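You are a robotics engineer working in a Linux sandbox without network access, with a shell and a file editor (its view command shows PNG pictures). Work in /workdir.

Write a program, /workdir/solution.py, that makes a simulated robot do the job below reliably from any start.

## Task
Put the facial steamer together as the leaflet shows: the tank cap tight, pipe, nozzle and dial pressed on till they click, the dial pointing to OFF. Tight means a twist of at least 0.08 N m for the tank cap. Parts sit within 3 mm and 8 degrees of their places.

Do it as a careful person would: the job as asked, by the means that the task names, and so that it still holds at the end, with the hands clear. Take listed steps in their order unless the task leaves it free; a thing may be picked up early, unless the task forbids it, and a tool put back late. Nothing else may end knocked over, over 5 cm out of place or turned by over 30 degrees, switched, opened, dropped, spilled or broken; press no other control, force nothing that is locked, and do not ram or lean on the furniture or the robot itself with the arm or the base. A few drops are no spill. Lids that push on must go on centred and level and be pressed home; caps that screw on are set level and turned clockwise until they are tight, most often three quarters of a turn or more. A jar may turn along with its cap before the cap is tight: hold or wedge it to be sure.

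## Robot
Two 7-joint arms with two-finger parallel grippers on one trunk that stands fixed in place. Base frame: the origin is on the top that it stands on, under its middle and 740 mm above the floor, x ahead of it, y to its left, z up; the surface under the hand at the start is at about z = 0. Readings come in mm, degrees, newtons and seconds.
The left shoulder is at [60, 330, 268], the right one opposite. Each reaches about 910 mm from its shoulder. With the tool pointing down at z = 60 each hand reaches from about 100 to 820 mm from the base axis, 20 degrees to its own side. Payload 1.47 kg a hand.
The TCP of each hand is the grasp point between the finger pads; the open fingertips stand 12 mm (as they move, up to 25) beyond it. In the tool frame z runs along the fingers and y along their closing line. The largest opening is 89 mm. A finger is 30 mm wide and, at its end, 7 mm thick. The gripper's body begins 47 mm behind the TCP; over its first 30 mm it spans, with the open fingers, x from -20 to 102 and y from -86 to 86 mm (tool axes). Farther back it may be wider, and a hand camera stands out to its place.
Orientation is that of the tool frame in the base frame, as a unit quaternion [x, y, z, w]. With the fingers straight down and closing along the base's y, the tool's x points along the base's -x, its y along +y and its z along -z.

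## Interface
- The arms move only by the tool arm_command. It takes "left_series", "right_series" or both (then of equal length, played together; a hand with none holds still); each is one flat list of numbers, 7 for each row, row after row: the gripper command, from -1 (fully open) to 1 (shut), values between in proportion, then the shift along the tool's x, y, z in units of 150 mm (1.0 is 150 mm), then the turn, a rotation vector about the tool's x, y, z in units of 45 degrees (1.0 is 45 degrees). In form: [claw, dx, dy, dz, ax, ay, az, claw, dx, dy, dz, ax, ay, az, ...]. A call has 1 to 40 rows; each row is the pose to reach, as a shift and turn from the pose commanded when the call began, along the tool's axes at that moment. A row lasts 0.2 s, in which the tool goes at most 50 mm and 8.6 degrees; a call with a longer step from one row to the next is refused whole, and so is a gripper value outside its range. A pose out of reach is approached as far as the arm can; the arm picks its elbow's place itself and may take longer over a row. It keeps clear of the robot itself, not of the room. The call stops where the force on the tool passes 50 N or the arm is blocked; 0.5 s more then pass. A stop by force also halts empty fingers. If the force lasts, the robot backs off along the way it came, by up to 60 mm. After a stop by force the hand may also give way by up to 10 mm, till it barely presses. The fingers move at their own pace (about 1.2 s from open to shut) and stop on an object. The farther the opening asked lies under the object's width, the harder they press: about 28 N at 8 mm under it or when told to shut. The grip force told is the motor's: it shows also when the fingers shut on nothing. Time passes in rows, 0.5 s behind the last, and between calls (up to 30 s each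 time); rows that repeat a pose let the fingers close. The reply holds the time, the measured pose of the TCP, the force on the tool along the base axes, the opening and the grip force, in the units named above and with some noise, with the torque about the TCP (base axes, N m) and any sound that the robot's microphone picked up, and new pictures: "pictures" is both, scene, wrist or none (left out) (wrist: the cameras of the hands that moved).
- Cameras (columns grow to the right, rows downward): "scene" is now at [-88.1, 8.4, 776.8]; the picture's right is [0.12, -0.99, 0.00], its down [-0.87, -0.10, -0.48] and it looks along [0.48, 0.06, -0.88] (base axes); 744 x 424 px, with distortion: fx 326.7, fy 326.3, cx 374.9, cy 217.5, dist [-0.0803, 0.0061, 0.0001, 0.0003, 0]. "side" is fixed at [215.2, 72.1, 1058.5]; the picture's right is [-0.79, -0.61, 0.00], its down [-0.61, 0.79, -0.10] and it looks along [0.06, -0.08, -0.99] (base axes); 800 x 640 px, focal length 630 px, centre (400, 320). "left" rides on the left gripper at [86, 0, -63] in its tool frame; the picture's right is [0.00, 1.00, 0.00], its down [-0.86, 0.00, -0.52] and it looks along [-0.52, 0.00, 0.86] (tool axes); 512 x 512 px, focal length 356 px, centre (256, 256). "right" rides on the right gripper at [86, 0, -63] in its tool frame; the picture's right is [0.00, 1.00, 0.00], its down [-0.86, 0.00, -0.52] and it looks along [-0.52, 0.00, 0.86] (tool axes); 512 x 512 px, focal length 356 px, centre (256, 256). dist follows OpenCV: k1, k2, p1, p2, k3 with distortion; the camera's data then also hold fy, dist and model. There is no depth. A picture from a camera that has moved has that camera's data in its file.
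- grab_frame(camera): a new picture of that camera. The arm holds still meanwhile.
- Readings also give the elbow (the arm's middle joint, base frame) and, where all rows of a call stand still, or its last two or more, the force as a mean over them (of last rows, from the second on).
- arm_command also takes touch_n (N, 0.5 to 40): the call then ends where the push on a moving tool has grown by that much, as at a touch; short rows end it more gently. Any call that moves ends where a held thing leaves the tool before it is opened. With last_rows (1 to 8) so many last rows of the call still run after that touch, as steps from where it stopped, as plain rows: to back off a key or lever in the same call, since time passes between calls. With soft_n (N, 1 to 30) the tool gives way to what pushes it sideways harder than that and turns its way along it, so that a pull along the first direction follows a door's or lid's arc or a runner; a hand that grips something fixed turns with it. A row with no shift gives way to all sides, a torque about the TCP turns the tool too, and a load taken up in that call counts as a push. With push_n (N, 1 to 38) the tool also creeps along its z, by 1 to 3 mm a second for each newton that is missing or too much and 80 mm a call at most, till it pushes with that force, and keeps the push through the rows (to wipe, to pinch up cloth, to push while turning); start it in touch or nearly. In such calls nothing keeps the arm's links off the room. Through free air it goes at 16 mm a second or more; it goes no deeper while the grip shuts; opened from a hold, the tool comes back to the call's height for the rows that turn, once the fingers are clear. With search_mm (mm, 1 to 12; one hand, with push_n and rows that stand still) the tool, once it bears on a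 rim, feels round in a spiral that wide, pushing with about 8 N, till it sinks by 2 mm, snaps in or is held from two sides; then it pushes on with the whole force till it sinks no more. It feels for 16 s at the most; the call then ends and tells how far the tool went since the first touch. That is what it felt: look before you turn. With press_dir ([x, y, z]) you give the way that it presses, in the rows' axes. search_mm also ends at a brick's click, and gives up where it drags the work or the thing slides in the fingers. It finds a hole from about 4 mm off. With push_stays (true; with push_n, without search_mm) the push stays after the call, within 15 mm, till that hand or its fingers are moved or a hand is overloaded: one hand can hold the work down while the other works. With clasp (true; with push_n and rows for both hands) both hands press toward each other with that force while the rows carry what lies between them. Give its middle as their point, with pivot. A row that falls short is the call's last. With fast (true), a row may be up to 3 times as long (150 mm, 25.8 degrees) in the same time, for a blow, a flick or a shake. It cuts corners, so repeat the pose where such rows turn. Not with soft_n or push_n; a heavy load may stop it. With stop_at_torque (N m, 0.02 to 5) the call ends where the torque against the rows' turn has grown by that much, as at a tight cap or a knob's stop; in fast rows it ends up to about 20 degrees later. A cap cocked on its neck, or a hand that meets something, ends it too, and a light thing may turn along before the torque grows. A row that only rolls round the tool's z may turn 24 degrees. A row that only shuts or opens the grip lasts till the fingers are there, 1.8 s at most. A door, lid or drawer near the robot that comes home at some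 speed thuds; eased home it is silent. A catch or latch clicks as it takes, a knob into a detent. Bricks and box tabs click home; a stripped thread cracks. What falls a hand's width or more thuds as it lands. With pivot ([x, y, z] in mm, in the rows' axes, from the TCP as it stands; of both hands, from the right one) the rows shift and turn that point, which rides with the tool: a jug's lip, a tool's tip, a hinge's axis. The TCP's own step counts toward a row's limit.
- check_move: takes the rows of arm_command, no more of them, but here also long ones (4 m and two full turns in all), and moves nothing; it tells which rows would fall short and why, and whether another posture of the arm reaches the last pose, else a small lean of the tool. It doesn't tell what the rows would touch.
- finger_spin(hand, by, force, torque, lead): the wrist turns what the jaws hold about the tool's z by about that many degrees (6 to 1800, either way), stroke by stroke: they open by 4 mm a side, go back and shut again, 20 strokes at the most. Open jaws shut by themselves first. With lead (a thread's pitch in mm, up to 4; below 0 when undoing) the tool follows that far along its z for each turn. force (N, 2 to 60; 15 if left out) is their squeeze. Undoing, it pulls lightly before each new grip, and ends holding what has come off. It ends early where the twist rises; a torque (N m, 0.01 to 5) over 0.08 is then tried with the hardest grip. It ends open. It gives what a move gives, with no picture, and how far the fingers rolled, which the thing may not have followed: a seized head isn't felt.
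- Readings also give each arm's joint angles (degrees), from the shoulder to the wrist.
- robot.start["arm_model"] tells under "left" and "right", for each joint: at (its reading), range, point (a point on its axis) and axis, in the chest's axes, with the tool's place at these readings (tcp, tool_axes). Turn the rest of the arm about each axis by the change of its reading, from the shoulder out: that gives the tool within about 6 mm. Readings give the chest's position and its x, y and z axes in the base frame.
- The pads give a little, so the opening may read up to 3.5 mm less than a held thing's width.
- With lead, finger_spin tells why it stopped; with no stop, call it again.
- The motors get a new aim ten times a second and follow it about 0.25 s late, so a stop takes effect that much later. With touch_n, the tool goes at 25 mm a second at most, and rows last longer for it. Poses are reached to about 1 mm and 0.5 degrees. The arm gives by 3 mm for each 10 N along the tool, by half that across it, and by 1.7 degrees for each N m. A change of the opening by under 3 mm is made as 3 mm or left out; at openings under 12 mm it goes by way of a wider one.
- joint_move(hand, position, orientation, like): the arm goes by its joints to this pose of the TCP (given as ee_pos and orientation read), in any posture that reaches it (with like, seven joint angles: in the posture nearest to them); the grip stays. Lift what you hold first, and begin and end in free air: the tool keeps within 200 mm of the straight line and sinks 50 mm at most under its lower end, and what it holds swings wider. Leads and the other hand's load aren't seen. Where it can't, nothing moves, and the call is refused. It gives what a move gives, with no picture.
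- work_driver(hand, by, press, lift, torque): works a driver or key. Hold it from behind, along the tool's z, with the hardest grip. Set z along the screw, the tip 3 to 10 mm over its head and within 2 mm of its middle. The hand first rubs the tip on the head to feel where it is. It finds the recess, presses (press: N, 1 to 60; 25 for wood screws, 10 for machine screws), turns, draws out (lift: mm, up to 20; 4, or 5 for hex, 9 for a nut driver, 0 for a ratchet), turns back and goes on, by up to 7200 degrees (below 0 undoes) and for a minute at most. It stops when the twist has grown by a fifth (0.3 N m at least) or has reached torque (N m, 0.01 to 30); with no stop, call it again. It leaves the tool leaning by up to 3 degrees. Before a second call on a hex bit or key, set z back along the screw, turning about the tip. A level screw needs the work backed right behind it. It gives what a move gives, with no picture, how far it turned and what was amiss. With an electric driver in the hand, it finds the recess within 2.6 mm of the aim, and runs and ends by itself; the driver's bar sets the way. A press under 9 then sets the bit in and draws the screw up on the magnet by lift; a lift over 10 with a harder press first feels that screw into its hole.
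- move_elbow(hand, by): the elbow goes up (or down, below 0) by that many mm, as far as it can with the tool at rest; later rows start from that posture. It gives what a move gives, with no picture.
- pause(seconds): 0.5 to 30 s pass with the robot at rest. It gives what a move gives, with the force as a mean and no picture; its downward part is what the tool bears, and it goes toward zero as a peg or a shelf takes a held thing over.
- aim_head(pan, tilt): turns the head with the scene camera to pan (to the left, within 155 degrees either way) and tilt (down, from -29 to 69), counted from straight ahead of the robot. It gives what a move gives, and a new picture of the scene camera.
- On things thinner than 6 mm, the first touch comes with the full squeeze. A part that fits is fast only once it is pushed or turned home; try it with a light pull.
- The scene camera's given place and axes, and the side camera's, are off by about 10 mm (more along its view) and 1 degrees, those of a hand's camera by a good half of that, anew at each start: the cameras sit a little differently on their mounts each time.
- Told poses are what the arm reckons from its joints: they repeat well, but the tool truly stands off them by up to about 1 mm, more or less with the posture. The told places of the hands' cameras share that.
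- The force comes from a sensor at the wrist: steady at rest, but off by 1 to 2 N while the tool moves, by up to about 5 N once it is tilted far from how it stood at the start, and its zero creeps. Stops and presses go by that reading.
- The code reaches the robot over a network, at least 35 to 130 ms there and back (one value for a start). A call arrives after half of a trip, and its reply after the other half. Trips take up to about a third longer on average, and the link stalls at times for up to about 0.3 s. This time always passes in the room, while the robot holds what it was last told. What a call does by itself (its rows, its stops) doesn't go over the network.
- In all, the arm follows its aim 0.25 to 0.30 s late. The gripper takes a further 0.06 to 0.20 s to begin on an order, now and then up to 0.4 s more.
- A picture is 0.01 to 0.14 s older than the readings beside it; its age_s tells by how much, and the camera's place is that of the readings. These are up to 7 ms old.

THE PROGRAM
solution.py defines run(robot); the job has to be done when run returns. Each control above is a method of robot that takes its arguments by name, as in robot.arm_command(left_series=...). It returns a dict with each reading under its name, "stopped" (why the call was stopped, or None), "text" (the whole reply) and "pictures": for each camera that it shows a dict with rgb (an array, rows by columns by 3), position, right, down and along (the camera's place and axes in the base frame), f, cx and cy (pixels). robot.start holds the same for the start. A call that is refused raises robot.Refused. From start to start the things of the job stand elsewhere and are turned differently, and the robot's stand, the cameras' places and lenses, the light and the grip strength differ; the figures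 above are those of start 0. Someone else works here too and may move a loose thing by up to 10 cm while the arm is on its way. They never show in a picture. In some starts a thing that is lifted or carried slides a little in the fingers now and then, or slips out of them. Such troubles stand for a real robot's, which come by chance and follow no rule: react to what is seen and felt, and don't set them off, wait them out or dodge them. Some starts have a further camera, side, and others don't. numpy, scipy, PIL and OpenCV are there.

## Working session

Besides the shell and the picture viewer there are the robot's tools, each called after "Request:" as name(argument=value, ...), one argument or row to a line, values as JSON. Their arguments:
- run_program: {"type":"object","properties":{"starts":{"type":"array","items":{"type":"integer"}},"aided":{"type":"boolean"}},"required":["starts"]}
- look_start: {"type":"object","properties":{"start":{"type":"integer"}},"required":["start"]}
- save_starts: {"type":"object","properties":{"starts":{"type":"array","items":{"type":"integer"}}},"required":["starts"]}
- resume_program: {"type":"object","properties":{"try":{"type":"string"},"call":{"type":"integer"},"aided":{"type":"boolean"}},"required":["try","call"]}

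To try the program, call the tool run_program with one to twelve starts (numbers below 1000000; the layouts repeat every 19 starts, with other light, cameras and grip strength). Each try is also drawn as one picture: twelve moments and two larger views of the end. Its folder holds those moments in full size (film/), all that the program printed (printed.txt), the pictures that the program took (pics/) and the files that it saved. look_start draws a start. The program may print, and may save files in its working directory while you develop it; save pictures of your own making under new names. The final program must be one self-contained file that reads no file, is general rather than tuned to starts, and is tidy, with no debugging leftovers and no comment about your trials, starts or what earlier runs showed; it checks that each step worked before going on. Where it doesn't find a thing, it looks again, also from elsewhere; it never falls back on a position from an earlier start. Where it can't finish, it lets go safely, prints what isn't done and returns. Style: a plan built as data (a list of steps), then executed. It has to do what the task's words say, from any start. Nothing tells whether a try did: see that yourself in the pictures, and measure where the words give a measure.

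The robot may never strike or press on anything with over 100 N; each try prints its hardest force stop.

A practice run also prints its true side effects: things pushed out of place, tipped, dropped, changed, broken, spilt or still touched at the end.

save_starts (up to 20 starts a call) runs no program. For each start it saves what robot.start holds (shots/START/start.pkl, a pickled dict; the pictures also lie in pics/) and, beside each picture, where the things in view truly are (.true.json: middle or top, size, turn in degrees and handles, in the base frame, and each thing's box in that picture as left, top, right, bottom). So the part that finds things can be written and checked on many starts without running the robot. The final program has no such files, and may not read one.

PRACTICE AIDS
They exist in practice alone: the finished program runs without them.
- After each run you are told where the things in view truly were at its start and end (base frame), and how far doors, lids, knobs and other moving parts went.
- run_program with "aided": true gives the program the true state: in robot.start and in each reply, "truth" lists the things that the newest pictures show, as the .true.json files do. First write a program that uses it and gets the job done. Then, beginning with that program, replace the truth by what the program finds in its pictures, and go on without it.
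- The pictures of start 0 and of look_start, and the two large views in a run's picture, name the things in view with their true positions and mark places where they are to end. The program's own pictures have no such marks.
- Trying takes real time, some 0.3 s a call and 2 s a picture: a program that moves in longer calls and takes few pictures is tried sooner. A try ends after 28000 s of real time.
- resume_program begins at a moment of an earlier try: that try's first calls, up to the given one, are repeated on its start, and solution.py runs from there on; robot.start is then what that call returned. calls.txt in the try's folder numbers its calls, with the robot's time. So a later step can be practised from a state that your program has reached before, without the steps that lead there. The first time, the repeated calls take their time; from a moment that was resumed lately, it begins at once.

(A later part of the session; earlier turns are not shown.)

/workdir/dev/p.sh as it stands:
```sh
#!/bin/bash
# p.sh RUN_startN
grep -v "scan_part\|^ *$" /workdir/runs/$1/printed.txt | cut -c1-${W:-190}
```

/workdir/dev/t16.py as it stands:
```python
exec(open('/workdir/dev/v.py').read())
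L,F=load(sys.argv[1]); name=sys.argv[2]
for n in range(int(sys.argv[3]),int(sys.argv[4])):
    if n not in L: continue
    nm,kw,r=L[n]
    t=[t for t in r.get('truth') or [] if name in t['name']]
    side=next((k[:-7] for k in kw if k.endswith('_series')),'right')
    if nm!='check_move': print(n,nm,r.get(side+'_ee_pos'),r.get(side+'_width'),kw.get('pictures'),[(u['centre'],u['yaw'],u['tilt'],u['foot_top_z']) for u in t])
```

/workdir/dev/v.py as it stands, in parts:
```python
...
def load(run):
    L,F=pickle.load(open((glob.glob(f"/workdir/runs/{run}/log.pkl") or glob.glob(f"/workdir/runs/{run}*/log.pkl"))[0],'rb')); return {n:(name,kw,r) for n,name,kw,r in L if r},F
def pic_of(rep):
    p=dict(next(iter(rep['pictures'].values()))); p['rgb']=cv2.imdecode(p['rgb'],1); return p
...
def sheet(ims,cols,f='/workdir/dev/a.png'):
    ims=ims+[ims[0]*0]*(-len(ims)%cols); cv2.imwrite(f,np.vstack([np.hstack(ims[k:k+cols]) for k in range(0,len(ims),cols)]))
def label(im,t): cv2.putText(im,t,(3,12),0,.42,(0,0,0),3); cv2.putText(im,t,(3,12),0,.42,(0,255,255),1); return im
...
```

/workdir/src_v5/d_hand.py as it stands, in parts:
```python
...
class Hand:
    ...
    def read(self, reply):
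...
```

```bash
cd /workdir && W=175 dev/p.sh 039_start42 | awk '/== step 9.0/{f=1} f' | head -60;  python dev/t16.py 039_start42 nozzle 300 340 | cut -c1-150
```

```text
== step 9.0 set_on nozzle (call 325, cpu 52)
      truth [221.0, -213.0, 23.0] -97.0 90 [-2.0, 47.0]
   PICK nozzle right polar [ 21.7 241.1  53.1   0.7   0.    0.    0. ] stretch 168 leeway 12 tilt 0->0 purchase 24 cpu 52
328 t562 r set_on>take>pick>come_over>fly>rise>move [265.7  23.  229.3] yaw-123 j7 -0 F[-0.5  0.1  0.5] T[-0.02, -0.08, 0.0] w44.1  
329 t564 r set_on>take>pick>come_over>fly>move [ 284.5 -241.5  228.6] yaw-157 j7 0 F[-0.7  0.4  0.1] T[-0.07, -0.09, -0.01] w53.2  
330 LOOK r set_on>take>pick>come_over>look [ 284.6 -241.3  228.8]
      fit nozzle track_round>track>fit_part 0.06/1.00 e-31 at[ 285.3 -242.6    4. ] moved[ 1.3 -1.6  0. ] mid err[ 64.3 -29.6  14. ] TILT90/0
332 t568 r set_on>take>hunt>overlook>fly>move [ 368.6 -167.3  294.8] yaw-138 j7 -13 F[-0.9  0.1  0. ] T[-0.02, -0.14, -0.01] w70.3  
333 LOOK r set_on>take>hunt>overlook>look [ 368.5 -167.4  294.8]
      fit nozzle take>hunt>fit_part 0.00/0.00 e0 at[266.2  23.8 130.7] moved[0. 0. 0.] mid err[ 45.2 236.8 140.7] TILT90/0
      fit nozzle take>hunt>fit_part 0.00/0.00 e0 at[266.2  23.8 134.7] moved[0. 0. 0.] mid err[ 45.2 236.8 144.7] TILT90/0
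      fit nozzle take>hunt>fit_part 0.00/0.00 e0 at[266.2  23.8 138.7] moved[0. 0. 0.] mid err[ 45.2 236.8 148.7] TILT90/0
      fit nozzle take>hunt>fit_part 0.00/0.00 e0 at[266.2  23.8 142.7] moved[0. 0. 0.] mid err[ 45.2 236.8 152.7] TILT90/0
335 t577 r set_on>take>hunt>study>overlook>fly>move [ 238.4 -218.9  230.3] yaw-223 j7 62 F[-0.3  0.   0. ] T[-0.01, -0.03, 0.0] w70.3  
336 t578 r set_on>take>hunt>study>overlook>fly>move>raise_elbow [ 238.7 -218.8  230.4] yaw-223 j7 70 F[-0.2  0.   0.1] T[-0.02, -0.02, -0.01] w70.3  
337 t582 r set_on>take>hunt>study>overlook>lower>feel [ 237.7 -218.8  149.9] yaw-223 j7 69 F[-0.9  0.1  0.1] T[-0.02, -0.12, -0.02] w70.3  
338 LOOK r set_on>take>hunt>study>overlook>look [ 237.9 -218.8  150.2]
340 t585 r set_on>take>hunt>study>overlook>fly>rise>move [ 237.7 -219.1  230.8] yaw-223 j7 70 F[-0.6  0.1  0. ] T[-0.03, -0.09, 0.0] w70.3  
341 t588 r set_on>take>hunt>study>overlook>fly>move [ 239.9 -193.8  230.3] yaw-143 j7 8 F[-0.5  0.3  0.3] T[-0.05, -0.07, -0.01] w70.3  
342 t592 r set_on>take>hunt>study>overlook>lower>feel [ 239.8 -193.8  149.6] yaw-143 j7 8 F[-0.6  0.   0.4] T[-0.02, -0.08, 0.0] w70.3  
343 LOOK r set_on>take>hunt>study>overlook>look [ 239.9 -193.7  149.9]
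345 t595 r set_on>take>hunt>study>overlook>fly>rise>move [ 239.6 -194.1  230.4] yaw-143 j7 8 F[-0.4  0.1  0. ] T[-0.02, -0.05, -0.02] w70.3  
346 t598 r set_on>take>hunt>study>overlook>fly>move [ 215.1 -187.7  230.4] yaw-63 j7 -53 F[-0.5  0.1  0.4] T[-0.02, -0.08, -0.01] w70.3  
347 t599 r set_on>take>hunt>study>overlook>fly>move>raise_elbow [ 215.2 -187.9  230.5] yaw-63 j7 -62 F[-0.5  0.2 -0.3] T[-0.05, -0.06, -0.01] w70.3  
348 t603 r set_on>take>hunt>study>overlook>lower>feel [ 215.  -187.7  149.9] yaw-63 j7 -62 F[-0.7 -0.1  0.2] T[0.02, -0.1, -0.01] w70.3  
349 LOOK r set_on>take>hunt>study>overlook>look [ 214.8 -187.9  149.7]
      fit nozzle study>best_fit>fit_part 0.86/1.00 e173 at[ 258.8 -209.7   24.1] moved[2.4 0.7 4. ] mid err[5.1 7.8 1.3] TILT90/89
      fit nozzle study>best_fit>fit_part 0.53/1.00 e47 at[ 258.8 -209.5   24.5] moved[ 1.9 -0.6  1.1] mid err[5.1 7.7 1.2] TILT90/90
      fit nozzle study>best_fit>fit_part 0.41/1.00 e3 at[ 201.1 -203.7   20.8] moved[2.3 0.8 3.9] mid err[12.8  6.4  0.6] TILT90/85
      fit nozzle study>best_fit>fit_part 0.27/1.00 e-49 at[ 196.9 -203.5   18.3] moved[-0.7  0.2  1.4] mid err[ 8.6  5.8 -1.9] TILT90/85
      fit nozzle study>best_fit>fit_part 0.31/1.00 e-34 at[ 193.9 -201.1   25.1] moved[ 2.8 -0.1  4. ] mid err[5.6 7.6 1.4] TILT90/91
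      fit nozzle study>best_fit>fit_part 0.29/1.00 e-40 at[ 193.8 -201.1   24.5] moved[2.5 1.4 5. ] mid err[5.5 7.6 1.5] TILT90/90
      fit nozzle study>best_fit>fit_part 0.29/1.00 e-46 at[ 263.1 -209.8   24.9] moved[-1.1 -1.  -0.2] mid err[9.3 7.1 1.3] TILT90/90
      fit nozzle study>best_fit>fit_part 0.86/1.00 e173 at[ 258.8 -209.6   24.3] moved[-4.2  1.8  3.5] mid err[5.1 7.8 1.3] TILT90/89
      fit nozzle hunt>study>fit_part 0.86/1.00 e173 at[ 258.8 -209.6   24.2] moved[-0.   0.   0.1] mid err[5.1 7.8 1.3] TILT90/89
   check ake>rearrange>in_reach>can_reach>reaches right hand would fall short: row 5, 6, 7, 8, 9 (row 5: the arm would meet the robot's body; short by 2.0 mm and 14.0 degrees;
   check ake>rearrange>in_reach>can_reach>reaches right hand would fall short: row 5, 6, 7, 8, 9 (row 5: the arm would meet the robot's body; short by 2.0 mm and 14.0 degrees;
352 t608 r set_on>take>rearrange>hands_for>use>park>move [ 214.6 -188.3  294.8] yaw-63 j7 -63 F[-0.7  0.   0. ] T[-0.01, -0.1, -0.01] w70.3  
353 t609 r set_on>take>rearrange>hands_for>use>park>move>raise_elbow [ 214.7 -188.3  294.7] yaw-63 j7 -65 F[-0.5  0.   0.2] T[-0.02, -0.07, -0.01] w70.3  
354 t613 r set_on>take>rearrange>hands_for>use>park>move [ 379.3 -346.5  294.4] yaw-183 j7 8 F[-0.9 -0.1  0. ] T[0.01, -0.13, -0.02] w40.2  
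355 pause {'seconds': 0.5}
356 pause {'seconds': 0.5}
   PICK nozzle right polar [ 35.6 212.8  40.4 -43.3   0.    0.   -0. ] stretch 138 leeway 40 tilt 90->90 purchase 31 cpu 62
360 t620 r set_on>take>rearrange>pick>come_over>fly>move [ 233.4 -205.5  229.9] yaw-188 j7 36 F[-0.6 -0.2  0.2] T[0.03, -0.07, -0.01] w53.2  
361 LOOK r set_on>take>rearrange>pick>come_over>look [ 233.7 -205.5  230.1]
      fit nozzle track_round>track>fit_part 0.96/0.96 e56 at[ 258.2 -209.6   22.1] moved[-0.6  0.1 -2.1] mid err[ 4.5  7.9 -1.5] TILT90/91
362 t622 r set_on>take>rearrange>pick>come_over>lower>move [ 233.7 -205.5  230.1] yaw-188 j7 36 F[-0.4 -0.1  0.1] T[0.01, -0.05, -0.01] w53.2  
363 t628 r set_on>take>rearrange>pick>come_over>lower>feel [ 233.9 -205.3   86.8] yaw-188 j7 35 F[-0.6  0.2  0.1] T[-0.05, -0.08, -0.01] w53.2  
364 LOOK r set_on>take>rearrange>pick>come_over>look [ 234.1 -205.3   87.1]
      fit nozzle track_round>track>fit_part 0.92/1.00 e96 at[ 258.1 -209.5   23.3] moved[-0.7  0.1 -0.9] mid err[4.4 7.9 0.9] TILT90/88
365 t630 r set_on>take>rearrange>pick>lower>move [ 234.1 -205.3   87.1] yaw-188 j7 35 F[-0.4  0.3  0.2] T[-0.07, -0.04, -0.01] w53.2  
366 t633 r set_on>take>rearrange>pick>lower>feel [ 233.5 -205.4   40.3] yaw-188 j7 35 F[-0.6  0.1  0. ] T[-0.02, -0.08, -0.01] w53.2  
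367 t635 r set_on>take>rearrange>pick>set_opening [ 233.5 -205.4   40.4] yaw-188 j7 35 F[-0.7  0.1  0.4] T[-0.03, -0.09, -0.01] w39.5  
368 t636 r set_on>take>rearrange>pick>feel [ 234.2 -205.6   55.3] yaw-188 j7 35 F[-0.9  0.1 -0.3] T[-0.02, -0.14, -0.01] w39.5  
369 LOOK r set_on>take>rearrange>put_down>look [ 234.2 -205.5   55.2]
      fit nozzle put_down>see_held>fit 0.70/0.83 e54 at[ 259.  -208.8   38.8] moved[-0.6  0.  -0.2] mid err[5.3 7.4 1.2] TILT90/91
      fit nozzle put_down>see_held>fit 0.70/0.81 e55 at[ 259.  -208.8   38.8] moved[-0.6  0.  -0.2] mid err[5.3 7.4 1.2] TILT90/91
      fit nozzle put_down>see_held>fit 0.68/0.81 e53 at[ 259.  -208.8   38.8] moved[-0.6  0.  -0.2] mid err[5.3 7.4 1.2] TILT90/91
      fit nozzle put_down>see_held>fit 0.68/0.79 e53 at[ 259.  -208.8   38.9] moved[-0.6  0.  -0.2] mid err[5.3 7.4 1.2] TILT90/91
      fit nozzle put_down>see_held>fit 0.74/0.78 e62 at[ 259.  -208.8   39. ] moved[-0.6  0.1  0. ] mid err[5.3 7.2 1.3] TILT90/91
300 arm_command [286.1, -171.0, 84.6] 24.8 None [([221.0, -213.0, 23.0], -97.0, 90, [-2.0, 47.0])]
301 arm_command [286.0, -171.1, 84.7] 24.8 wrist [([221.0, -213.0, 23.0], -97.0, 90, [-2.0, 47.0])]
302 arm_command [285.7, -171.2, 55.9] 24.8 None [([221.0, -213.0, 23.0], -97.0, 90, [-2.0, 47.0])]
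303 arm_command [285.7, -171.2, 56.0] 11.9 None [([221.0, -213.0, 23.0], -97.0, 90, [-2.0, 47.0])]
304 arm_command [285.8, -171.3, 71.4] 11.9 None [([221.0, -213.0, 23.0], -97.0, 90, [-2.0, 47.0])]
306 arm_command [286.5, -171.5, 235.2] 11.9 None [([221.0, -213.0, 23.0], -97.0, 90, [-2.0, 47.0])]
307 arm_command [265.3, 23.8, 234.9] 11.9 None [([221.0, -213.0, 23.0], -97.0, 90, [-2.0, 47.0])]
308 arm_command [265.3, 23.8, 234.8] 11.9 wrist [([221.0, -213.0, 23.0], -97.0, 90, [-2.0, 47.0])]
309 arm_command [265.4, 23.7, 234.9] 11.9 None [([221.0, -213.0, 23.0], -97.0, 90, [-2.0, 47.0])]
310 arm_command [265.5, 24.0, 220.1] 11.9 None [([221.0, -213.0, 23.0], -97.0, 90, [-2.0, 47.0])]
311 arm_command [265.6, 24.1, 220.6] 11.9 wrist [([221.0, -213.0, 23.0], -97.0, 90, [-2.0, 47.0])]
312 arm_command [266.1, 24.6, 215.9] 11.9 None [([221.0, -213.0, 23.0], -97.0, 90, [-2.0, 47.0])]
313 arm_command [266.6, 24.1, 181.9] 11.9 None [([221.0, -213.0, 23.0], -97.0, 90, [-2.0, 47.0])]
314 arm_command [266.8, 24.5, 181.8] 11.9 None [([221.0, -213.0, 23.0], -97.0, 90, [-2.0, 47.0])]
315 arm_command [266.5, 24.2, 181.8] 11.9 None [([221.0, -213.0, 23.0], -97.0, 90, [-2.0, 47.0])]
316 arm_command [266.4, 24.0, 181.7] 20.6 None [([221.0, -213.0, 23.0], -97.0, 90, [-2.0, 47.0])]
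317 arm_command [265.8, 23.6, 209.2] 20.6 None [([221.0, -213.0, 23.0], -97.0, 90, [-2.0, 47.0])]
318 arm_command [265.7, 23.6, 209.0] 20.6 wrist [([221.0, -213.0, 23.0], -97.0, 90, [-2.0, 47.0])]
320 arm_command [265.7, 23.6, 209.0] 0.0 None [([221.0, -213.0, 23.0], -97.0, 90, [-2.0, 47.0])]
321 arm_command [265.7, 23.6, 209.0] 0.0 None [([221.0, -213.0, 23.0], -97.0, 90, [-2.0, 47.0])]
322 arm_command [265.5, 23.6, 200.5] 0.0 None [([221.0, -213.0, 23.0], -97.0, 90, [-2.0, 47.0])]
323 arm_command [266.1, 24.1, 191.6] 0.0 None [([221.0, -213.0, 23.0], -97.0, 90, [-2.0, 47.0])]
324 arm_command [266.2, 24.5, 191.6] 0.0 None [([221.0, -213.0, 23.0], -97.0, 90, [-2.0, 47.0])]
325 arm_command [265.5, 23.2, 208.0] 0.0 None [([221.0, -213.0, 23.0], -97.0, 90, [-2.0, 47.0])]
328 arm_command [265.7, 23.0, 229.3] 44.1 None [([221.0, -213.0, 23.0], -97.0, 90, [-2.0, 47.0])]
329 arm_command [284.5, -241.5, 228.6] 53.2 None [([221.0, -213.0, 23.0], -97.0, 90, [-2.0, 47.0])]
330 arm_command [284.6, -241.3, 228.8] 53.2 wrist [([221.0, -213.0, 23.0], -97.0, 90, [-2.0, 47.0])]
332 arm_command [368.6, -167.3, 294.8] 70.3 None [([221.0, -213.0, 23.0], -97.0, 90, [-2.0, 47.0])]
333 arm_command [368.5, -167.4, 294.8] 70.3 wrist [([221.0, -213.0, 23.0], -97.0, 90, [-2.0, 47.0])]
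335 arm_command [238.4, -218.9, 230.3] 70.3 None [([221.0, -213.0, 23.0], -97.0, 90, [-2.0, 47.0])]
336 move_elbow [238.7, -218.8, 230.4] 70.3 None [([221.0, -213.0, 23.0], -97.0, 90, [-2.0, 47.0])]
337 arm_command [237.7, -218.8, 149.9] 70.3 None [([221.0, -213.0, 23.0], -97.0, 90, [-2.0, 47.0])]
338 arm_command [237.9, -218.8, 150.2] 70.3 wrist [([221.0, -213.0, 23.0], -97.0, 90, [-2.0, 47.0])]
```

```bash
cd /workdir && python dev/t16.py 039_start42 nozzle 0 300 | python -c "
import sys
last=None
for l in sys.stdin:
    t=l[l.index('[(') if '[(' in l else -1:]
    if t!=last and len(t)>3: print(l[:160].rstrip()); last=t
"; W=175 dev/p.sh 039_start42 | awk '/== step 6.0/{f=1} f' | head -24
```

```text
0 start [436.3, -154.2, 267.8] 88.9 None [([276.0, -244.0, 41.0], -68.0, 0, [4.0, 78.0])]
== step 6.0 set_on pipe (call 222, cpu 46)
      truth [287.0, -326.0, 54.0] -88.0 0 [4.0, 104.0]
223 t393 l set_on>take>choose_grip>hands_for>use>park>move [293.7 106.3 295.5] yaw-169 j7 49 F[ 0.   0.1 -0.4] T[-0.01, 0.0, -0.01] w0.0  
224 t396 l set_on>take>choose_grip>hands_for>use>park>move [346.2 473.  293.8] yaw-154 j7 15 F[-0.1  0.1  0. ] T[-0.02, -0.02, -0.01] w39.9  
225 t397 l set_on>take>choose_grip>hands_for>use>park>move>raise_elbow [346.2 472.6 293.6] yaw-154 j7 10 F[ 0.2  0.1 -0.2] T[-0.01, 0.03, -0.01] w39.9  
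226 pause {'seconds': 0.5}
   PICK pipe right polar [  1.  227.6 115.9  -1.    0.    0.    0. ] stretch 179 leeway 83 tilt 0->0 purchase 0 cpu 47
229 t401 r set_on>take>pick>come_over>fly>move [ 287.6 -325.8  210. ] yaw-180 j7 4 F[-0.3 -0.1  0.1] T[0.0, -0.05, -0.01] w42.7  
230 LOOK r set_on>take>pick>come_over>look [ 287.6 -325.8  209.9]
      fit nozzle track_round>track>fit_part 0.93/1.00 e49 at[ 284.2 -241.3    4. ] moved[-0.  -0.2  0. ] err[-0.1 -0.7  0. ] -0.3
      fit pipe track_round>track>fit_part 0.79/1.00 e82 at[ 287.3 -326.2    4. ] moved[-0.2 -0.1  0. ] err[ 0.3 -0.2  0. ]
      fit basket track_round>track>fit_part 0.91/1.00 e38 at[ 216.4 -169.     4. ] moved[ 0.1 -0.2  0. ] err[ 0.4 -0.   0. ]
      fit wick track_round>track>fit_part 0.97/1.00 e23 at[ 286.3 -171.     4. ] moved[ 0.1 -0.2  0. ] err[0.3 0.  0. ]
231 t405 r set_on>take>pick>come_over>lower>feel [ 287.6 -325.7  147.1] yaw-180 j7 3 F[-0.8  0.   0.4] T[-0.02, -0.1, -0.01] w42.7  
232 LOOK r set_on>take>pick>come_over>look [ 287.6 -325.6  147.3]
      fit nozzle track_round>track>fit_part 0.89/1.00 e58 at[ 284.  -241.1    4. ] moved[-0.3  0.3  0. ] err[-0.4 -0.4  0. ] 0.5
      fit pipe track_round>track>fit_part 0.82/1.00 e113 at[ 287.3 -326.2    4. ] moved[0. 0. 0.] err[ 0.3 -0.2  0. ]
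      fit basket track_round>track>fit_part 0.94/1.00 e51 at[ 216.2 -169.1    4. ] moved[-0.1 -0.1  0. ] err[ 0.2 -0.1  0. ]
      fit wick track_round>track>fit_part 1.00/0.42 e16 at[ 286.4 -171.2    4. ] moved[ 0.1 -0.2  0. ] err[ 0.4 -0.2  0. ]
233 t407 r set_on>take>pick>lower>move [ 287.  -326.6  147.4] yaw-180 j7 3 F[-0.8 -0.1  0.1] T[-0.01, -0.11, -0.01] w42.7  
234 t409 r set_on>take>pick>lower>feel [ 286.8 -326.8  115.8] yaw-180 j7 3 F[-0.5  0.3  0.1] T[-0.06, -0.08, -0.01] w42.7  
235 t411 r set_on>take>pick>set_opening [ 286.9 -326.8  116. ] yaw-180 j7 3 F[-0.3  0.2  0.3] T[-0.05, -0.05, 0.0] w30.1  
236 t412 r set_on>take>pick>feel [ 287.4 -326.5  130.7] yaw-180 j7 3 F[-0.8  0.  -0.4] T[-0.01, -0.09, -0.01] w30.1  
238 t414 r set_on>bring>fly>rise>move [ 287.6 -326.2  288. ] yaw-180 j7 3 F[-0.7  0.   0. ] T[0.0, -0.09, -0.01] w30.1  
```

```bash
cd /workdir && cat > dev/t30.py <<'E'
"""t30.py RUN name : calls at which the truth of a thing changed"""
exec(open('/workdir/dev/v.py').read())
L,F=load(sys.argv[1]); last=None; prev=None
for n in sorted(L):
    nm,kw,r=L[n]
    t=[(u['centre'],u['yaw'],u['tilt']) for u in r.get('truth') or [] if sys.argv[2] in u['name']]
    if t and t!=last:
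        side=next((k[:-7] for k in kw if k.endswith('_series')),'right')
        print(n,'(prev seen %s)'%prev,nm,side,r.get(side+'_ee_pos'),t); last=t
    if t: prev=n
E
python dev/t30.py 039_start42 nozzle | head -12; W=175 dev/p.sh 039_start42 | awk '/^238 /{f=1} f' | grep -v "fit body" | head -50
```

```text
0 (prev seen None) start right [436.3, -154.2, 267.8] [([276.0, -244.0, 41.0], -68.0, 0)]
300 (prev seen 299) arm_command right [286.1, -171.0, 84.6] [([221.0, -213.0, 23.0], -97.0, 90)]
367 (prev seen 366) arm_command right [233.5, -205.4, 40.4] [([221.0, -212.0, 22.0], -98.0, 90)]
368 (prev seen 367) arm_command right [234.2, -205.6, 55.3] [([221.0, -212.0, 37.0], -97.0, 90)]
370 (prev seen 369) check_move right None [([221.0, -212.0, 37.0], -98.0, 90)]
372 (prev seen 371) arm_command right [234.0, -205.7, 254.8] [([221.0, -213.0, 237.0], -97.0, 90)]
373 (prev seen 372) arm_command right [247.3, -240.1, 254.4] [([259.0, -247.0, 236.0], 30.0, 90)]
374 (prev seen 373) move_elbow right [247.1, -240.1, 254.2] [([259.0, -247.0, 235.0], 30.0, 90)]
375 (prev seen 374) arm_command right [247.2, -239.9, 79.6] [([259.0, -247.0, 61.0], 30.0, 90)]
376 (prev seen 375) arm_command right [247.7, -239.6, 43.0] [([259.0, -247.0, 24.0], 30.0, 90)]
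377 (prev seen 376) arm_command right [247.7, -239.6, 43.0] [([259.0, -247.0, 22.0], 29.0, 90)]
422 (prev seen 421) arm_command right [245.7, -241.9, 52.6] [([258.0, -247.0, 37.0], 29.0, 90)]
238 t414 r set_on>bring>fly>rise>move [ 287.6 -326.2  288. ] yaw-180 j7 3 F[-0.7  0.   0. ] T[0.0, -0.09, -0.01] w30.1  
239 t417 r set_on>bring>fly>move [265.9  23.6 288. ] yaw-124 j7 -2 F[-0.7  0.1 -0.4] T[-0.03, -0.09, -0.02] w30.1  
240 LOOK r set_on>bring>checked_view>look [265.9  23.5 287.8]
      fit pipe checked_view>see_held>fit 0.71/0.89 e76 at[265.5  23.5 175.5] moved[-0.5 -0.6 -0.3] err[-0.5 -0.5 -0.5]
      held pipe before err[-0.   0.1 -0.2] after err[-0.   0.1 -0.2] 
241 t423 r set_on>bring>lower>feel [266.   23.7 188. ] yaw-124 j7 -1 F[-0.5  0.  -0.1] T[-0.02, -0.06, -0.02] w30.1  
242 LOOK r set_on>bring>checked_view>look [266.   23.7 187.7]
      fit pipe checked_view>see_held>fit 0.75/0.89 e86 at[265.6  23.7  75.3] moved[-0.4 -0.6 -0.4] err[-0.4 -0.3 -0.7]
      held pipe before err[ 0.1  0.3 -0.3] after err[ 0.1  0.3 -0.3] 
243 t425 r set_on>bring>move [265.8  23.4 182.5] yaw-124 j7 -1 F[-0.5  0.5 -0.3] T[-0.08, -0.06, 0.0] w30.1  
244 t430 r set_on>insert>feel [266.   23.6 158.5] yaw-124 j7 0 F[-0.6  0.2  1. ] T[-0.05, -0.09, -0.01] w30.1  ["stopped in row 19 (right hand): the force on the tool changed 
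245 t432 r set_on>insert>push [266.4  24.5 158.1] yaw-124 j7 0 F[-0.9 -0.5  4.9] T[-0.12, -0.09, -0.01] w30.1 {'push_n': 6} 
246 t434 r set_on>insert>push [265.9  23.6 158. ] yaw-124 j7 0 F[-0.3  0.3  7.2] T[0.06, -0.19, -0.02] w30.1 {'push_n': 8.0} 
247 t436 r set_on>leave>let_go>set_opening [265.7  23.4 158.1] yaw-124 j7 0 F[-0.7 -0.1  0.4] T[-0.01, -0.09, -0.02] w38.8  
248 t437 r set_on>leave>move [265.1  23.5 189. ] yaw-124 j7 -1 F[-0.5  0.2 -0.3] T[-0.04, -0.08, -0.02] w38.8  
== step 6.1 press_home pipe (call 248, cpu 48)
      truth [266.0, 24.0, 96.0] -31.0 0 [46.0, 146.0]
249 LOOK r press_home>look [265.   23.5 188.7]
251 t440 r press_home>set_opening [265.   23.5 188.7] yaw-124 j7 -1 F[-0.6  0.3 -0.2] T[-0.04, -0.09, -0.01] w14.0  
252 t442 r press_home>lower>move [266.1  23.8 188.8] yaw-124 j7 -1 F[-0.7  0.2 -0.2] T[-0.04, -0.1, 0.0] w14.0  
253 t443 r press_home>lower>feel [266.1  23.9 181.2] yaw-124 j7 -0 F[-0.5  0.4  0.2] T[-0.06, -0.07, -0.01] w14.0  
254 t445 r press_home>feel [266.   24.1 171.8] yaw-124 j7 -0 F[-0.6  0.2  0.6] T[-0.08, -0.05, 0.0] w14.0  ["stopped in row 10 (right hand): the force on the tool changed by a
255 t447 r press_home>push [266.8  24.9 171.7] yaw-124 j7 -0 F[-1.5 -0.5  5.8] T[-0.03, -0.05, 0.01] w14.0 {'push_n': 6} 
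256 t449 r press_home>push [265.9  24.4 171.5] yaw-124 j7 0 F[-0.6 -0.1 12.9] T[-0.11, 0.0, -0.01] w14.0 {'push_n': 13} 
257 t451 r press_home>push [265.5  23.9 171.3] yaw-124 j7 -0 F[-0.8 -0.5 20.1] T[-0.18, -0.02, -0.01] w14.0 {'push_n': 20} 
258 t453 r press_home>push [265.5  23.6 170.7] yaw-124 j7 -0 F[-1.8 -0.1 25.9] T[-0.18, 0.07, -0.02] w14.0 {'push_n': 26} ['heard: snap']
259 t454 r press_home>move [265.9  23.8 187.4] yaw-124 j7 -1 F[-0.6  0.3  0.3] T[-0.07, -0.09, 0.01] w14.0  
== step 7.0 set_on basket (call 259, cpu 48)
      truth [216.0, -169.0, 18.0] -88.0 0 [4.0, 32.0]
   PICK basket right polar [ 45.9 224.3  48.4  -0.9   0.    0.    0. ] stretch 151 leeway 93 tilt 0->0 purchase 8 cpu 49
262 t456 r set_on>take>pick>come_over>fly>rise>move [265.4  23.6 209.8] yaw-124 j7 -1 F[-0.4  0.1  0. ] T[-0.03, -0.05, -0.01] w42.0  
263 t458 r set_on>take>pick>come_over>fly>move [ 216.7 -169.3  209.3] yaw-135 j7 -10 F[-0.5  0.2  0.2] T[-0.03, -0.07, -0.01] w42.0  
264 t460 r set_on>take>pick>come_over>fly>move>raise_elbow [ 216.8 -168.9  209.4] yaw-135 j7 -10 F[-0.5  0.2  0. ] T[-0.04, -0.06, -0.01] w42.0  
265 LOOK r set_on>take>pick>come_over>look [ 216.8 -168.9  209.4]
      fit nozzle track_round>track>fit_part 0.95/1.00 e61 at[ 284.  -241.1    4. ] moved[0. 0. 0.] err[-0.4 -0.4  0. ] 1.0
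      fit basket track_round>track>fit_part 0.85/1.00 e32 at[ 215.9 -168.7    4. ] moved[-0.3  0.3  0. ] err[-0.1  0.3  0. ]
      fit wick track_round>track>fit_part 0.96/1.00 e22 at[ 286.  -170.9    4. ] moved[-0.2  0.1  0. ] err[0.  0.1 0. ]
266 t462 r set_on>take>pick>come_over>lower>move [ 216.8 -168.9  209.4] yaw-135 j7 -10 F[-0.5  0.1  0. ] T[-0.01, -0.07, -0.02] w42.0  
267 t468 r set_on>take>pick>come_over>lower>feel [ 216.2 -168.7   74.8] yaw-135 j7 -10 F[-0.6  0.3  0.2] T[-0.05, -0.08, -0.01] w42.0  
268 LOOK r set_on>take>pick>come_over>look [ 216.3 -168.6   75.1]
      fit nozzle track_round>track>fit_part 0.66/0.35 e14 at[ 283.6 -241.8    4. ] moved[-0.3 -0.7  0. ] err[-0.7 -1.1  0. ] 0.5
      fit basket track_round>track>fit_part 0.86/1.00 e56 at[ 215.7 -169.     4. ] moved[-0.2 -0.3  0. ] err[-0.3 -0.   0. ]
      fit wick track_round>track>fit_part 0.90/1.00 e43 at[ 285.9 -171.2    4. ] moved[-0.1 -0.3  0. ] err[-0.1 -0.2  0. ]
269 t470 r set_on>take>pick>lower>move [ 216.3 -168.6   75.1] yaw-135 j7 -10 F[-0.6  0.3  0. ] T[-0.06, -0.09, -0.01] w42.0  
270 t472 r set_on>take>pick>lower>feel [ 215.8 -169.1   48.2] yaw-135 j7 -10 F[-0.7  0.2  0.5] T[-0.04, -0.1, 0.0] w42.0  
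271 t474 r set_on>take>pick>set_opening [ 216.1 -168.9   48.6] yaw-135 j7 -10 F[-0.6  0.3  0.5] T[-0.04, -0.09, 0.0] w28.3  
272 t475 r set_on>take>pick>feel [ 215.9 -169.5   63.4] yaw-135 j7 -10 F[-0.7  0.2  0.1] T[-0.04, -0.1, -0.01] w28.0  
274 t477 r set_on>bring>fly>rise>move [ 216.3 -169.2  221. ] yaw-135 j7 -10 F[-0.4  0.2  0. ] T[-0.04, -0.06, 0.0] w28.0  
275 t478 r set_on>bring>fly>rise>move>raise_elbow [ 216.3 -169.3  220.8] yaw-135 j7 -1 F[-0.3  0.1  0.1] T[-0.03, -0.03, -0.02] w28.0  
276 t480 r set_on>bring>fly>move [265.9  24.9 220. ] yaw-124 j7 1 F[-0.6  0.   0.1] T[-0.02, -0.08, -0.01] w28.0  
```

```bash
cd /workdir && W=175 dev/p.sh 039_start42 | awk '/^295 /{f=1} f' | grep -v "fit body" | head -22; python - <<'E'
exec(open('/workdir/dev/v.py').read())
L,F=load('039_start42')
ims=[]
for n in sorted(L):
    if 296<=n<=302:
        print(n,L[n][0],[l for l in L[n][2]['text'].splitlines() if not l.startswith(('left','chest','head'))][:12] if n in (300,) else '')
        if L[n][2].get('pictures'): ims.append(label(np.clip(255*(pic_of(L[n][2])['rgb'][::-1,::-1,::-1]/255)**.7,0,255).astype(np.uint8).copy(),str(n)))
sheet(ims,2)
E
```

```text
296 check_move 
297 arm_command 
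298 arm_command 
299 arm_command 
300 arm_command ['t: 520.8', 'right_ee_pos: [286.1, -171.0, 84.6]', 'right_orientation: [0.924, 0.384, -0.002, 0.001]', 'right_force: [-0.5, 0.1, 0.0]', 'right_ft_torque: [-0.04, -0.07, 0.0]', 'right_width: 24.8', 'right_finger_force: 0.0', 'right_joint angles: [35.1, -23.1, 0.0, 166.0, -0.1, 37.5, -9.9]', 'right_elbow: [5.1, -368.0, 558.1]', "right joints allow a turn about the tool's z of: [230.0, -210.0]"]
301 arm_command 
302 arm_command 
```

View /workdir/dev/a.png

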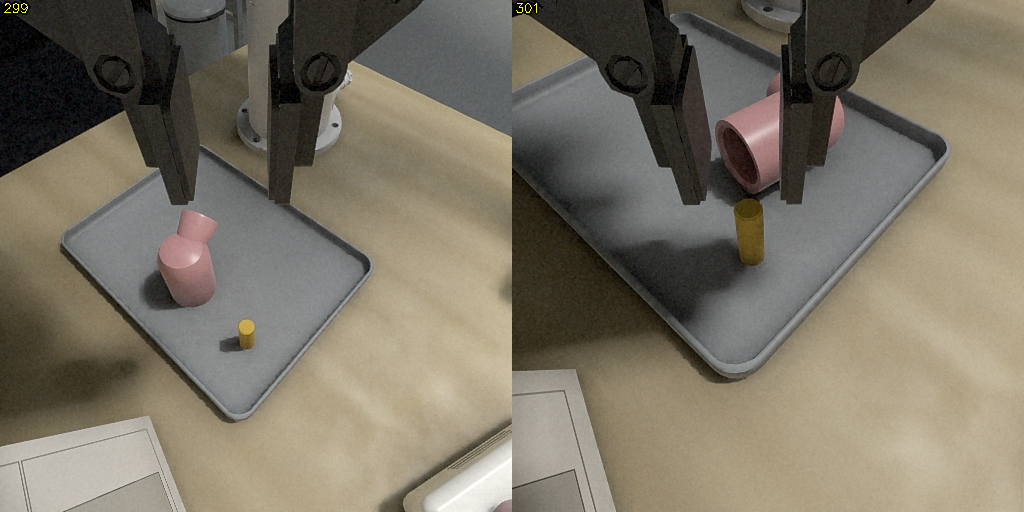

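```bash
cd /workdir && python dev/t30.py 039_start56 nozzle | cut -c1-150; W=200 dev/p.sh 039_start56 | awk '/^40[4-9] /{f=1} /== step 9.1/{f=0} f' | grep -v "fit \|held" | head -14; cat dev/t25.py
```

```text
0 (prev seen None) start right [67.4, -730.5, 313.4] [([254.0, -498.0, 41.0], -51.0, 0)]
399 (prev seen 398) arm_command right [261.5, -492.5, 68.3] [([255.0, -498.0, 56.0], -51.0, 0)]
401 (prev seen 400) arm_command right [261.6, -492.2, 249.0] [([255.0, -498.0, 236.0], -51.0, 0)]
402 (prev seen 401) arm_command right [218.2, -252.0, 248.0] [([209.0, -250.0, 236.0], -103.0, 0)]
405 (prev seen 404) arm_command right [218.7, -251.3, 248.0] [([210.0, -249.0, 236.0], -103.0, 0)]
406 (prev seen 405) arm_command right [218.8, -251.4, 230.4] [([210.0, -249.0, 218.0], -103.0, 0)]
408 (prev seen 407) arm_command right [218.8, -251.2, 225.5] [([210.0, -249.0, 213.0], -103.0, 0)]
409 (prev seen 408) arm_command right [218.1, -251.2, 190.5] [([209.0, -248.0, 178.0], -109.0, 1)]
410 (prev seen 409) arm_command right [218.4, -251.2, 186.9] [([209.0, -248.0, 175.0], -109.0, 1)]
411 (prev seen 410) arm_command right [217.5, -251.4, 184.8] [([209.0, -248.0, 172.0], -109.0, 2)]
429 (prev seen 428) arm_command right [219.2, -251.5, 184.5] [([211.0, -249.0, 173.0], -103.0, 3)]
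432 (prev seen 431) arm_command right [218.8, -251.6, 184.0] [([211.0, -249.0, 173.0], -103.0, 2)]
446 (prev seen 445) arm_command right [226.5, -253.1, 224.1] [([210.0, -249.0, 171.0], -103.0, 1)]
447 (prev seen 446) arm_command right [226.7, -253.0, 221.2] [([210.0, -249.0, 168.0], -103.0, 0)]
404 LOOK r set_on>bring>checked_view>look [ 218.5 -252.1  248.2]
405 t617 r set_on>bring>lower>move [ 218.7 -251.3  248. ] yaw-193 j7 36 F[-0.6  0.2 -0.1] T[-0.01, -0.09, 0.01] w40.0  
406 t618 r set_on>bring>lower>feel [ 218.8 -251.4  230.4] yaw-193 j7 36 F[-0.6  0.  -0.3] T[0.01, -0.11, 0.02] w40.0  
407 LOOK r set_on>bring>checked_view>look [ 218.7 -251.5  230.5]
408 t621 r set_on>bring>move [ 218.8 -251.2  225.5] yaw-193 j7 36 F[-0.5  0.1 -0.2] T[-0.02, -0.09, 0.01] w40.0  
409 t627 r set_on>insert>feel [ 218.1 -251.2  190.5] yaw-193 j7 36 F[-0.7  0.  -0.7] T[0.0, -0.05, 0.01] w39.7  ["stopped in row 26 (right hand): the force on the tool changed by as much as was asked;
410 t629 r set_on>insert>push [ 218.4 -251.2  186.9] yaw-193 j7 36 F[-2.2 -0.7  3.9] T[-0.09, 0.01, 0.01] w39.7 {'push_n': 6} 
411 t631 r set_on>insert>push [ 217.5 -251.4  184.8] yaw-193 j7 36 F[ 0.8 -0.4 12.7] T[-0.09, -0.17, 0.01] w39.7 {'push_n': 14} 
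412 t633 r set_on>leave>let_go>set_opening [ 217.5 -251.4  184.8] yaw-193 j7 36 F[-0.6  0.2  0.2] T[-0.02, -0.08, 0.01] w48.8  
413 t634 r set_on>leave>move [ 217.4 -251.6  242.7] yaw-193 j7 35 F[-0.6  0.2  0. ] T[-0.03, -0.1, 0.0] w48.8  
exec(open('/workdir/dev/v.py').read())
from multiprocessing import Pool
D=[d for d in pickle.load(open('/workdir/dev/held.pkl','rb')) if d['part']=='nozzle']
def one(d):
    rng=np.random.default_rng(d['n'])
    v=view_d(d); p=NOZZLE; T=d['tool']; w=T@d['held']; t=d['truth']; o=[]
    for e in (0,rng.uniform(-15,15)):
        h=Hand.__new__(Hand); h.tool=T; h.width=d['width']; h.load=Load(p,inverse(T)@w@spun(e),d['width'],ORIGIN)
        ok=see_held(h,v); g=h.carried()
        o.append((wrap(bearing((w@spun(e))[:,0])-t['yaw']),wrap(bearing(g[:,0])-t['yaw']),ok,g[2,3]-w[2,3]))
    return d['run'],d['n'],t['tilt'],o
with Pool(2) as P: R=P.map(one,D)
for r in R:
    if any(abs(x[1])>1.5 or not x[2] or abs(x[3])>.5 for x in r[3]): print(r[:3],[np.array(x) for x in r[3]])
print(len(R),np.std([x[1] for r in R for x in r[3] if r[2]<5]))
```

```bash
cd /workdir && for r in runs/03[4569]_start*; do echo -n "$(basename $r): "; grep -A1 "== step 9\.[12]\|== step 10.0\|== step 0.0" $r/printed.txt | grep -B1 "truth" | grep -v "^--" | paste - - | awk '{printf "%s %s | ", $3, $(NF-3)}'; grep -h "fit body" $r/printed.txt | tail -1 | awk '{printf ""}'; python - <<E
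import json,glob,re
t=open('$r/printed.txt').read()
m=re.findall(r'== step 12.0.*\n.*truth \[.*?\] (\S+)',t); print('body',m)
E
done
```

```text
034_start1: 0.0 -90.0 | 9.1 -106.0 | 9.2 -106.0 | 10.0 -150.0 | body ['-107.0']
034_start11: 0.0 -78.0 | 9.1 -97.0 | 9.2 -97.0 | 10.0 -150.0 | body ['-98.0']
034_start12: 0.0 -83.0 | body []
034_start17: 0.0 -86.0 | 9.1 -86.0 | 9.2 -86.0 | 10.0 -150.0 | body ['-86.0']
034_start18: 0.0 -81.0 | 9.1 -96.0 | 9.2 -96.0 | 10.0 -150.0 | body ['-97.0']
034_start3: 0.0 -90.0 | 9.1 -91.0 | 9.2 -91.0 | 10.0 -150.0 | body ['-92.0']
034_start4: 0.0 -109.0 | 9.1 -113.0 | 9.2 -113.0 | 10.0 -150.0 | body ['-109.0']
035_start10: 0.0 -90.0 | 9.1 -103.0 | 9.2 -103.0 | 10.0 -150.0 | body ['-108.0']
035_start11: 0.0 -78.0 | 9.1 -99.0 | 9.2 -99.0 | 10.0 -150.0 | body ['-99.0']
035_start12: 0.0 -83.0 | 9.1 -98.0 | 9.1 -103.0 | 9.2 -103.0 | 10.0 -150.0 | body ['-103.0']
035_start13: 0.0 -88.0 | 9.1 -103.0 | 9.1 -108.0 | 9.2 -108.0 | 10.0 -151.0 | body ['-109.0']
035_start26: 0.0 -112.0 | 9.1 -112.0 | 9.2 -112.0 | 10.0 -150.0 | body ['-112.0']
036_start21: 0.0 -91.0 | body []
036_start24: 0.0 -89.0 | body []
036_start28: 0.0 -73.0 | body []
036_start33: 0.0 -78.0 | 9.1 -78.0 | 9.2 -78.0 | 10.0 -150.0 | 10.0 -71.0 | 10.0 -71.0 | 10.0 -71.0 | 10.0 -71.0 | body []
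039_start39: 0.0 -90.0 | 9.1 -64.0 | 9.1 -86.0 | 9.2 -86.0 | 10.0 -150.0 | body ['-90.0']
039_start40: 0.0 -91.0 | 9.1 -91.0 | 9.2 -91.0 | 10.0 -150.0 | body ['-91.0']
039_start42: 0.0 -109.0 | 9.1 -109.0 | 9.2 -109.0 | 10.0 -150.0 | body ['-109.0']
039_start47: 0.0 -73.0 | body []
039_start50: 0.0 -83.0 | 9.1 -103.0 | 9.2 -103.0 | 10.0 -150.0 | body ['-103.0']
039_start56: 0.0 -81.0 | 9.1 -109.0 | 9.1 -103.0 | 9.2 -103.0 | 10.0 -150.0 | body ['-103.0']
```

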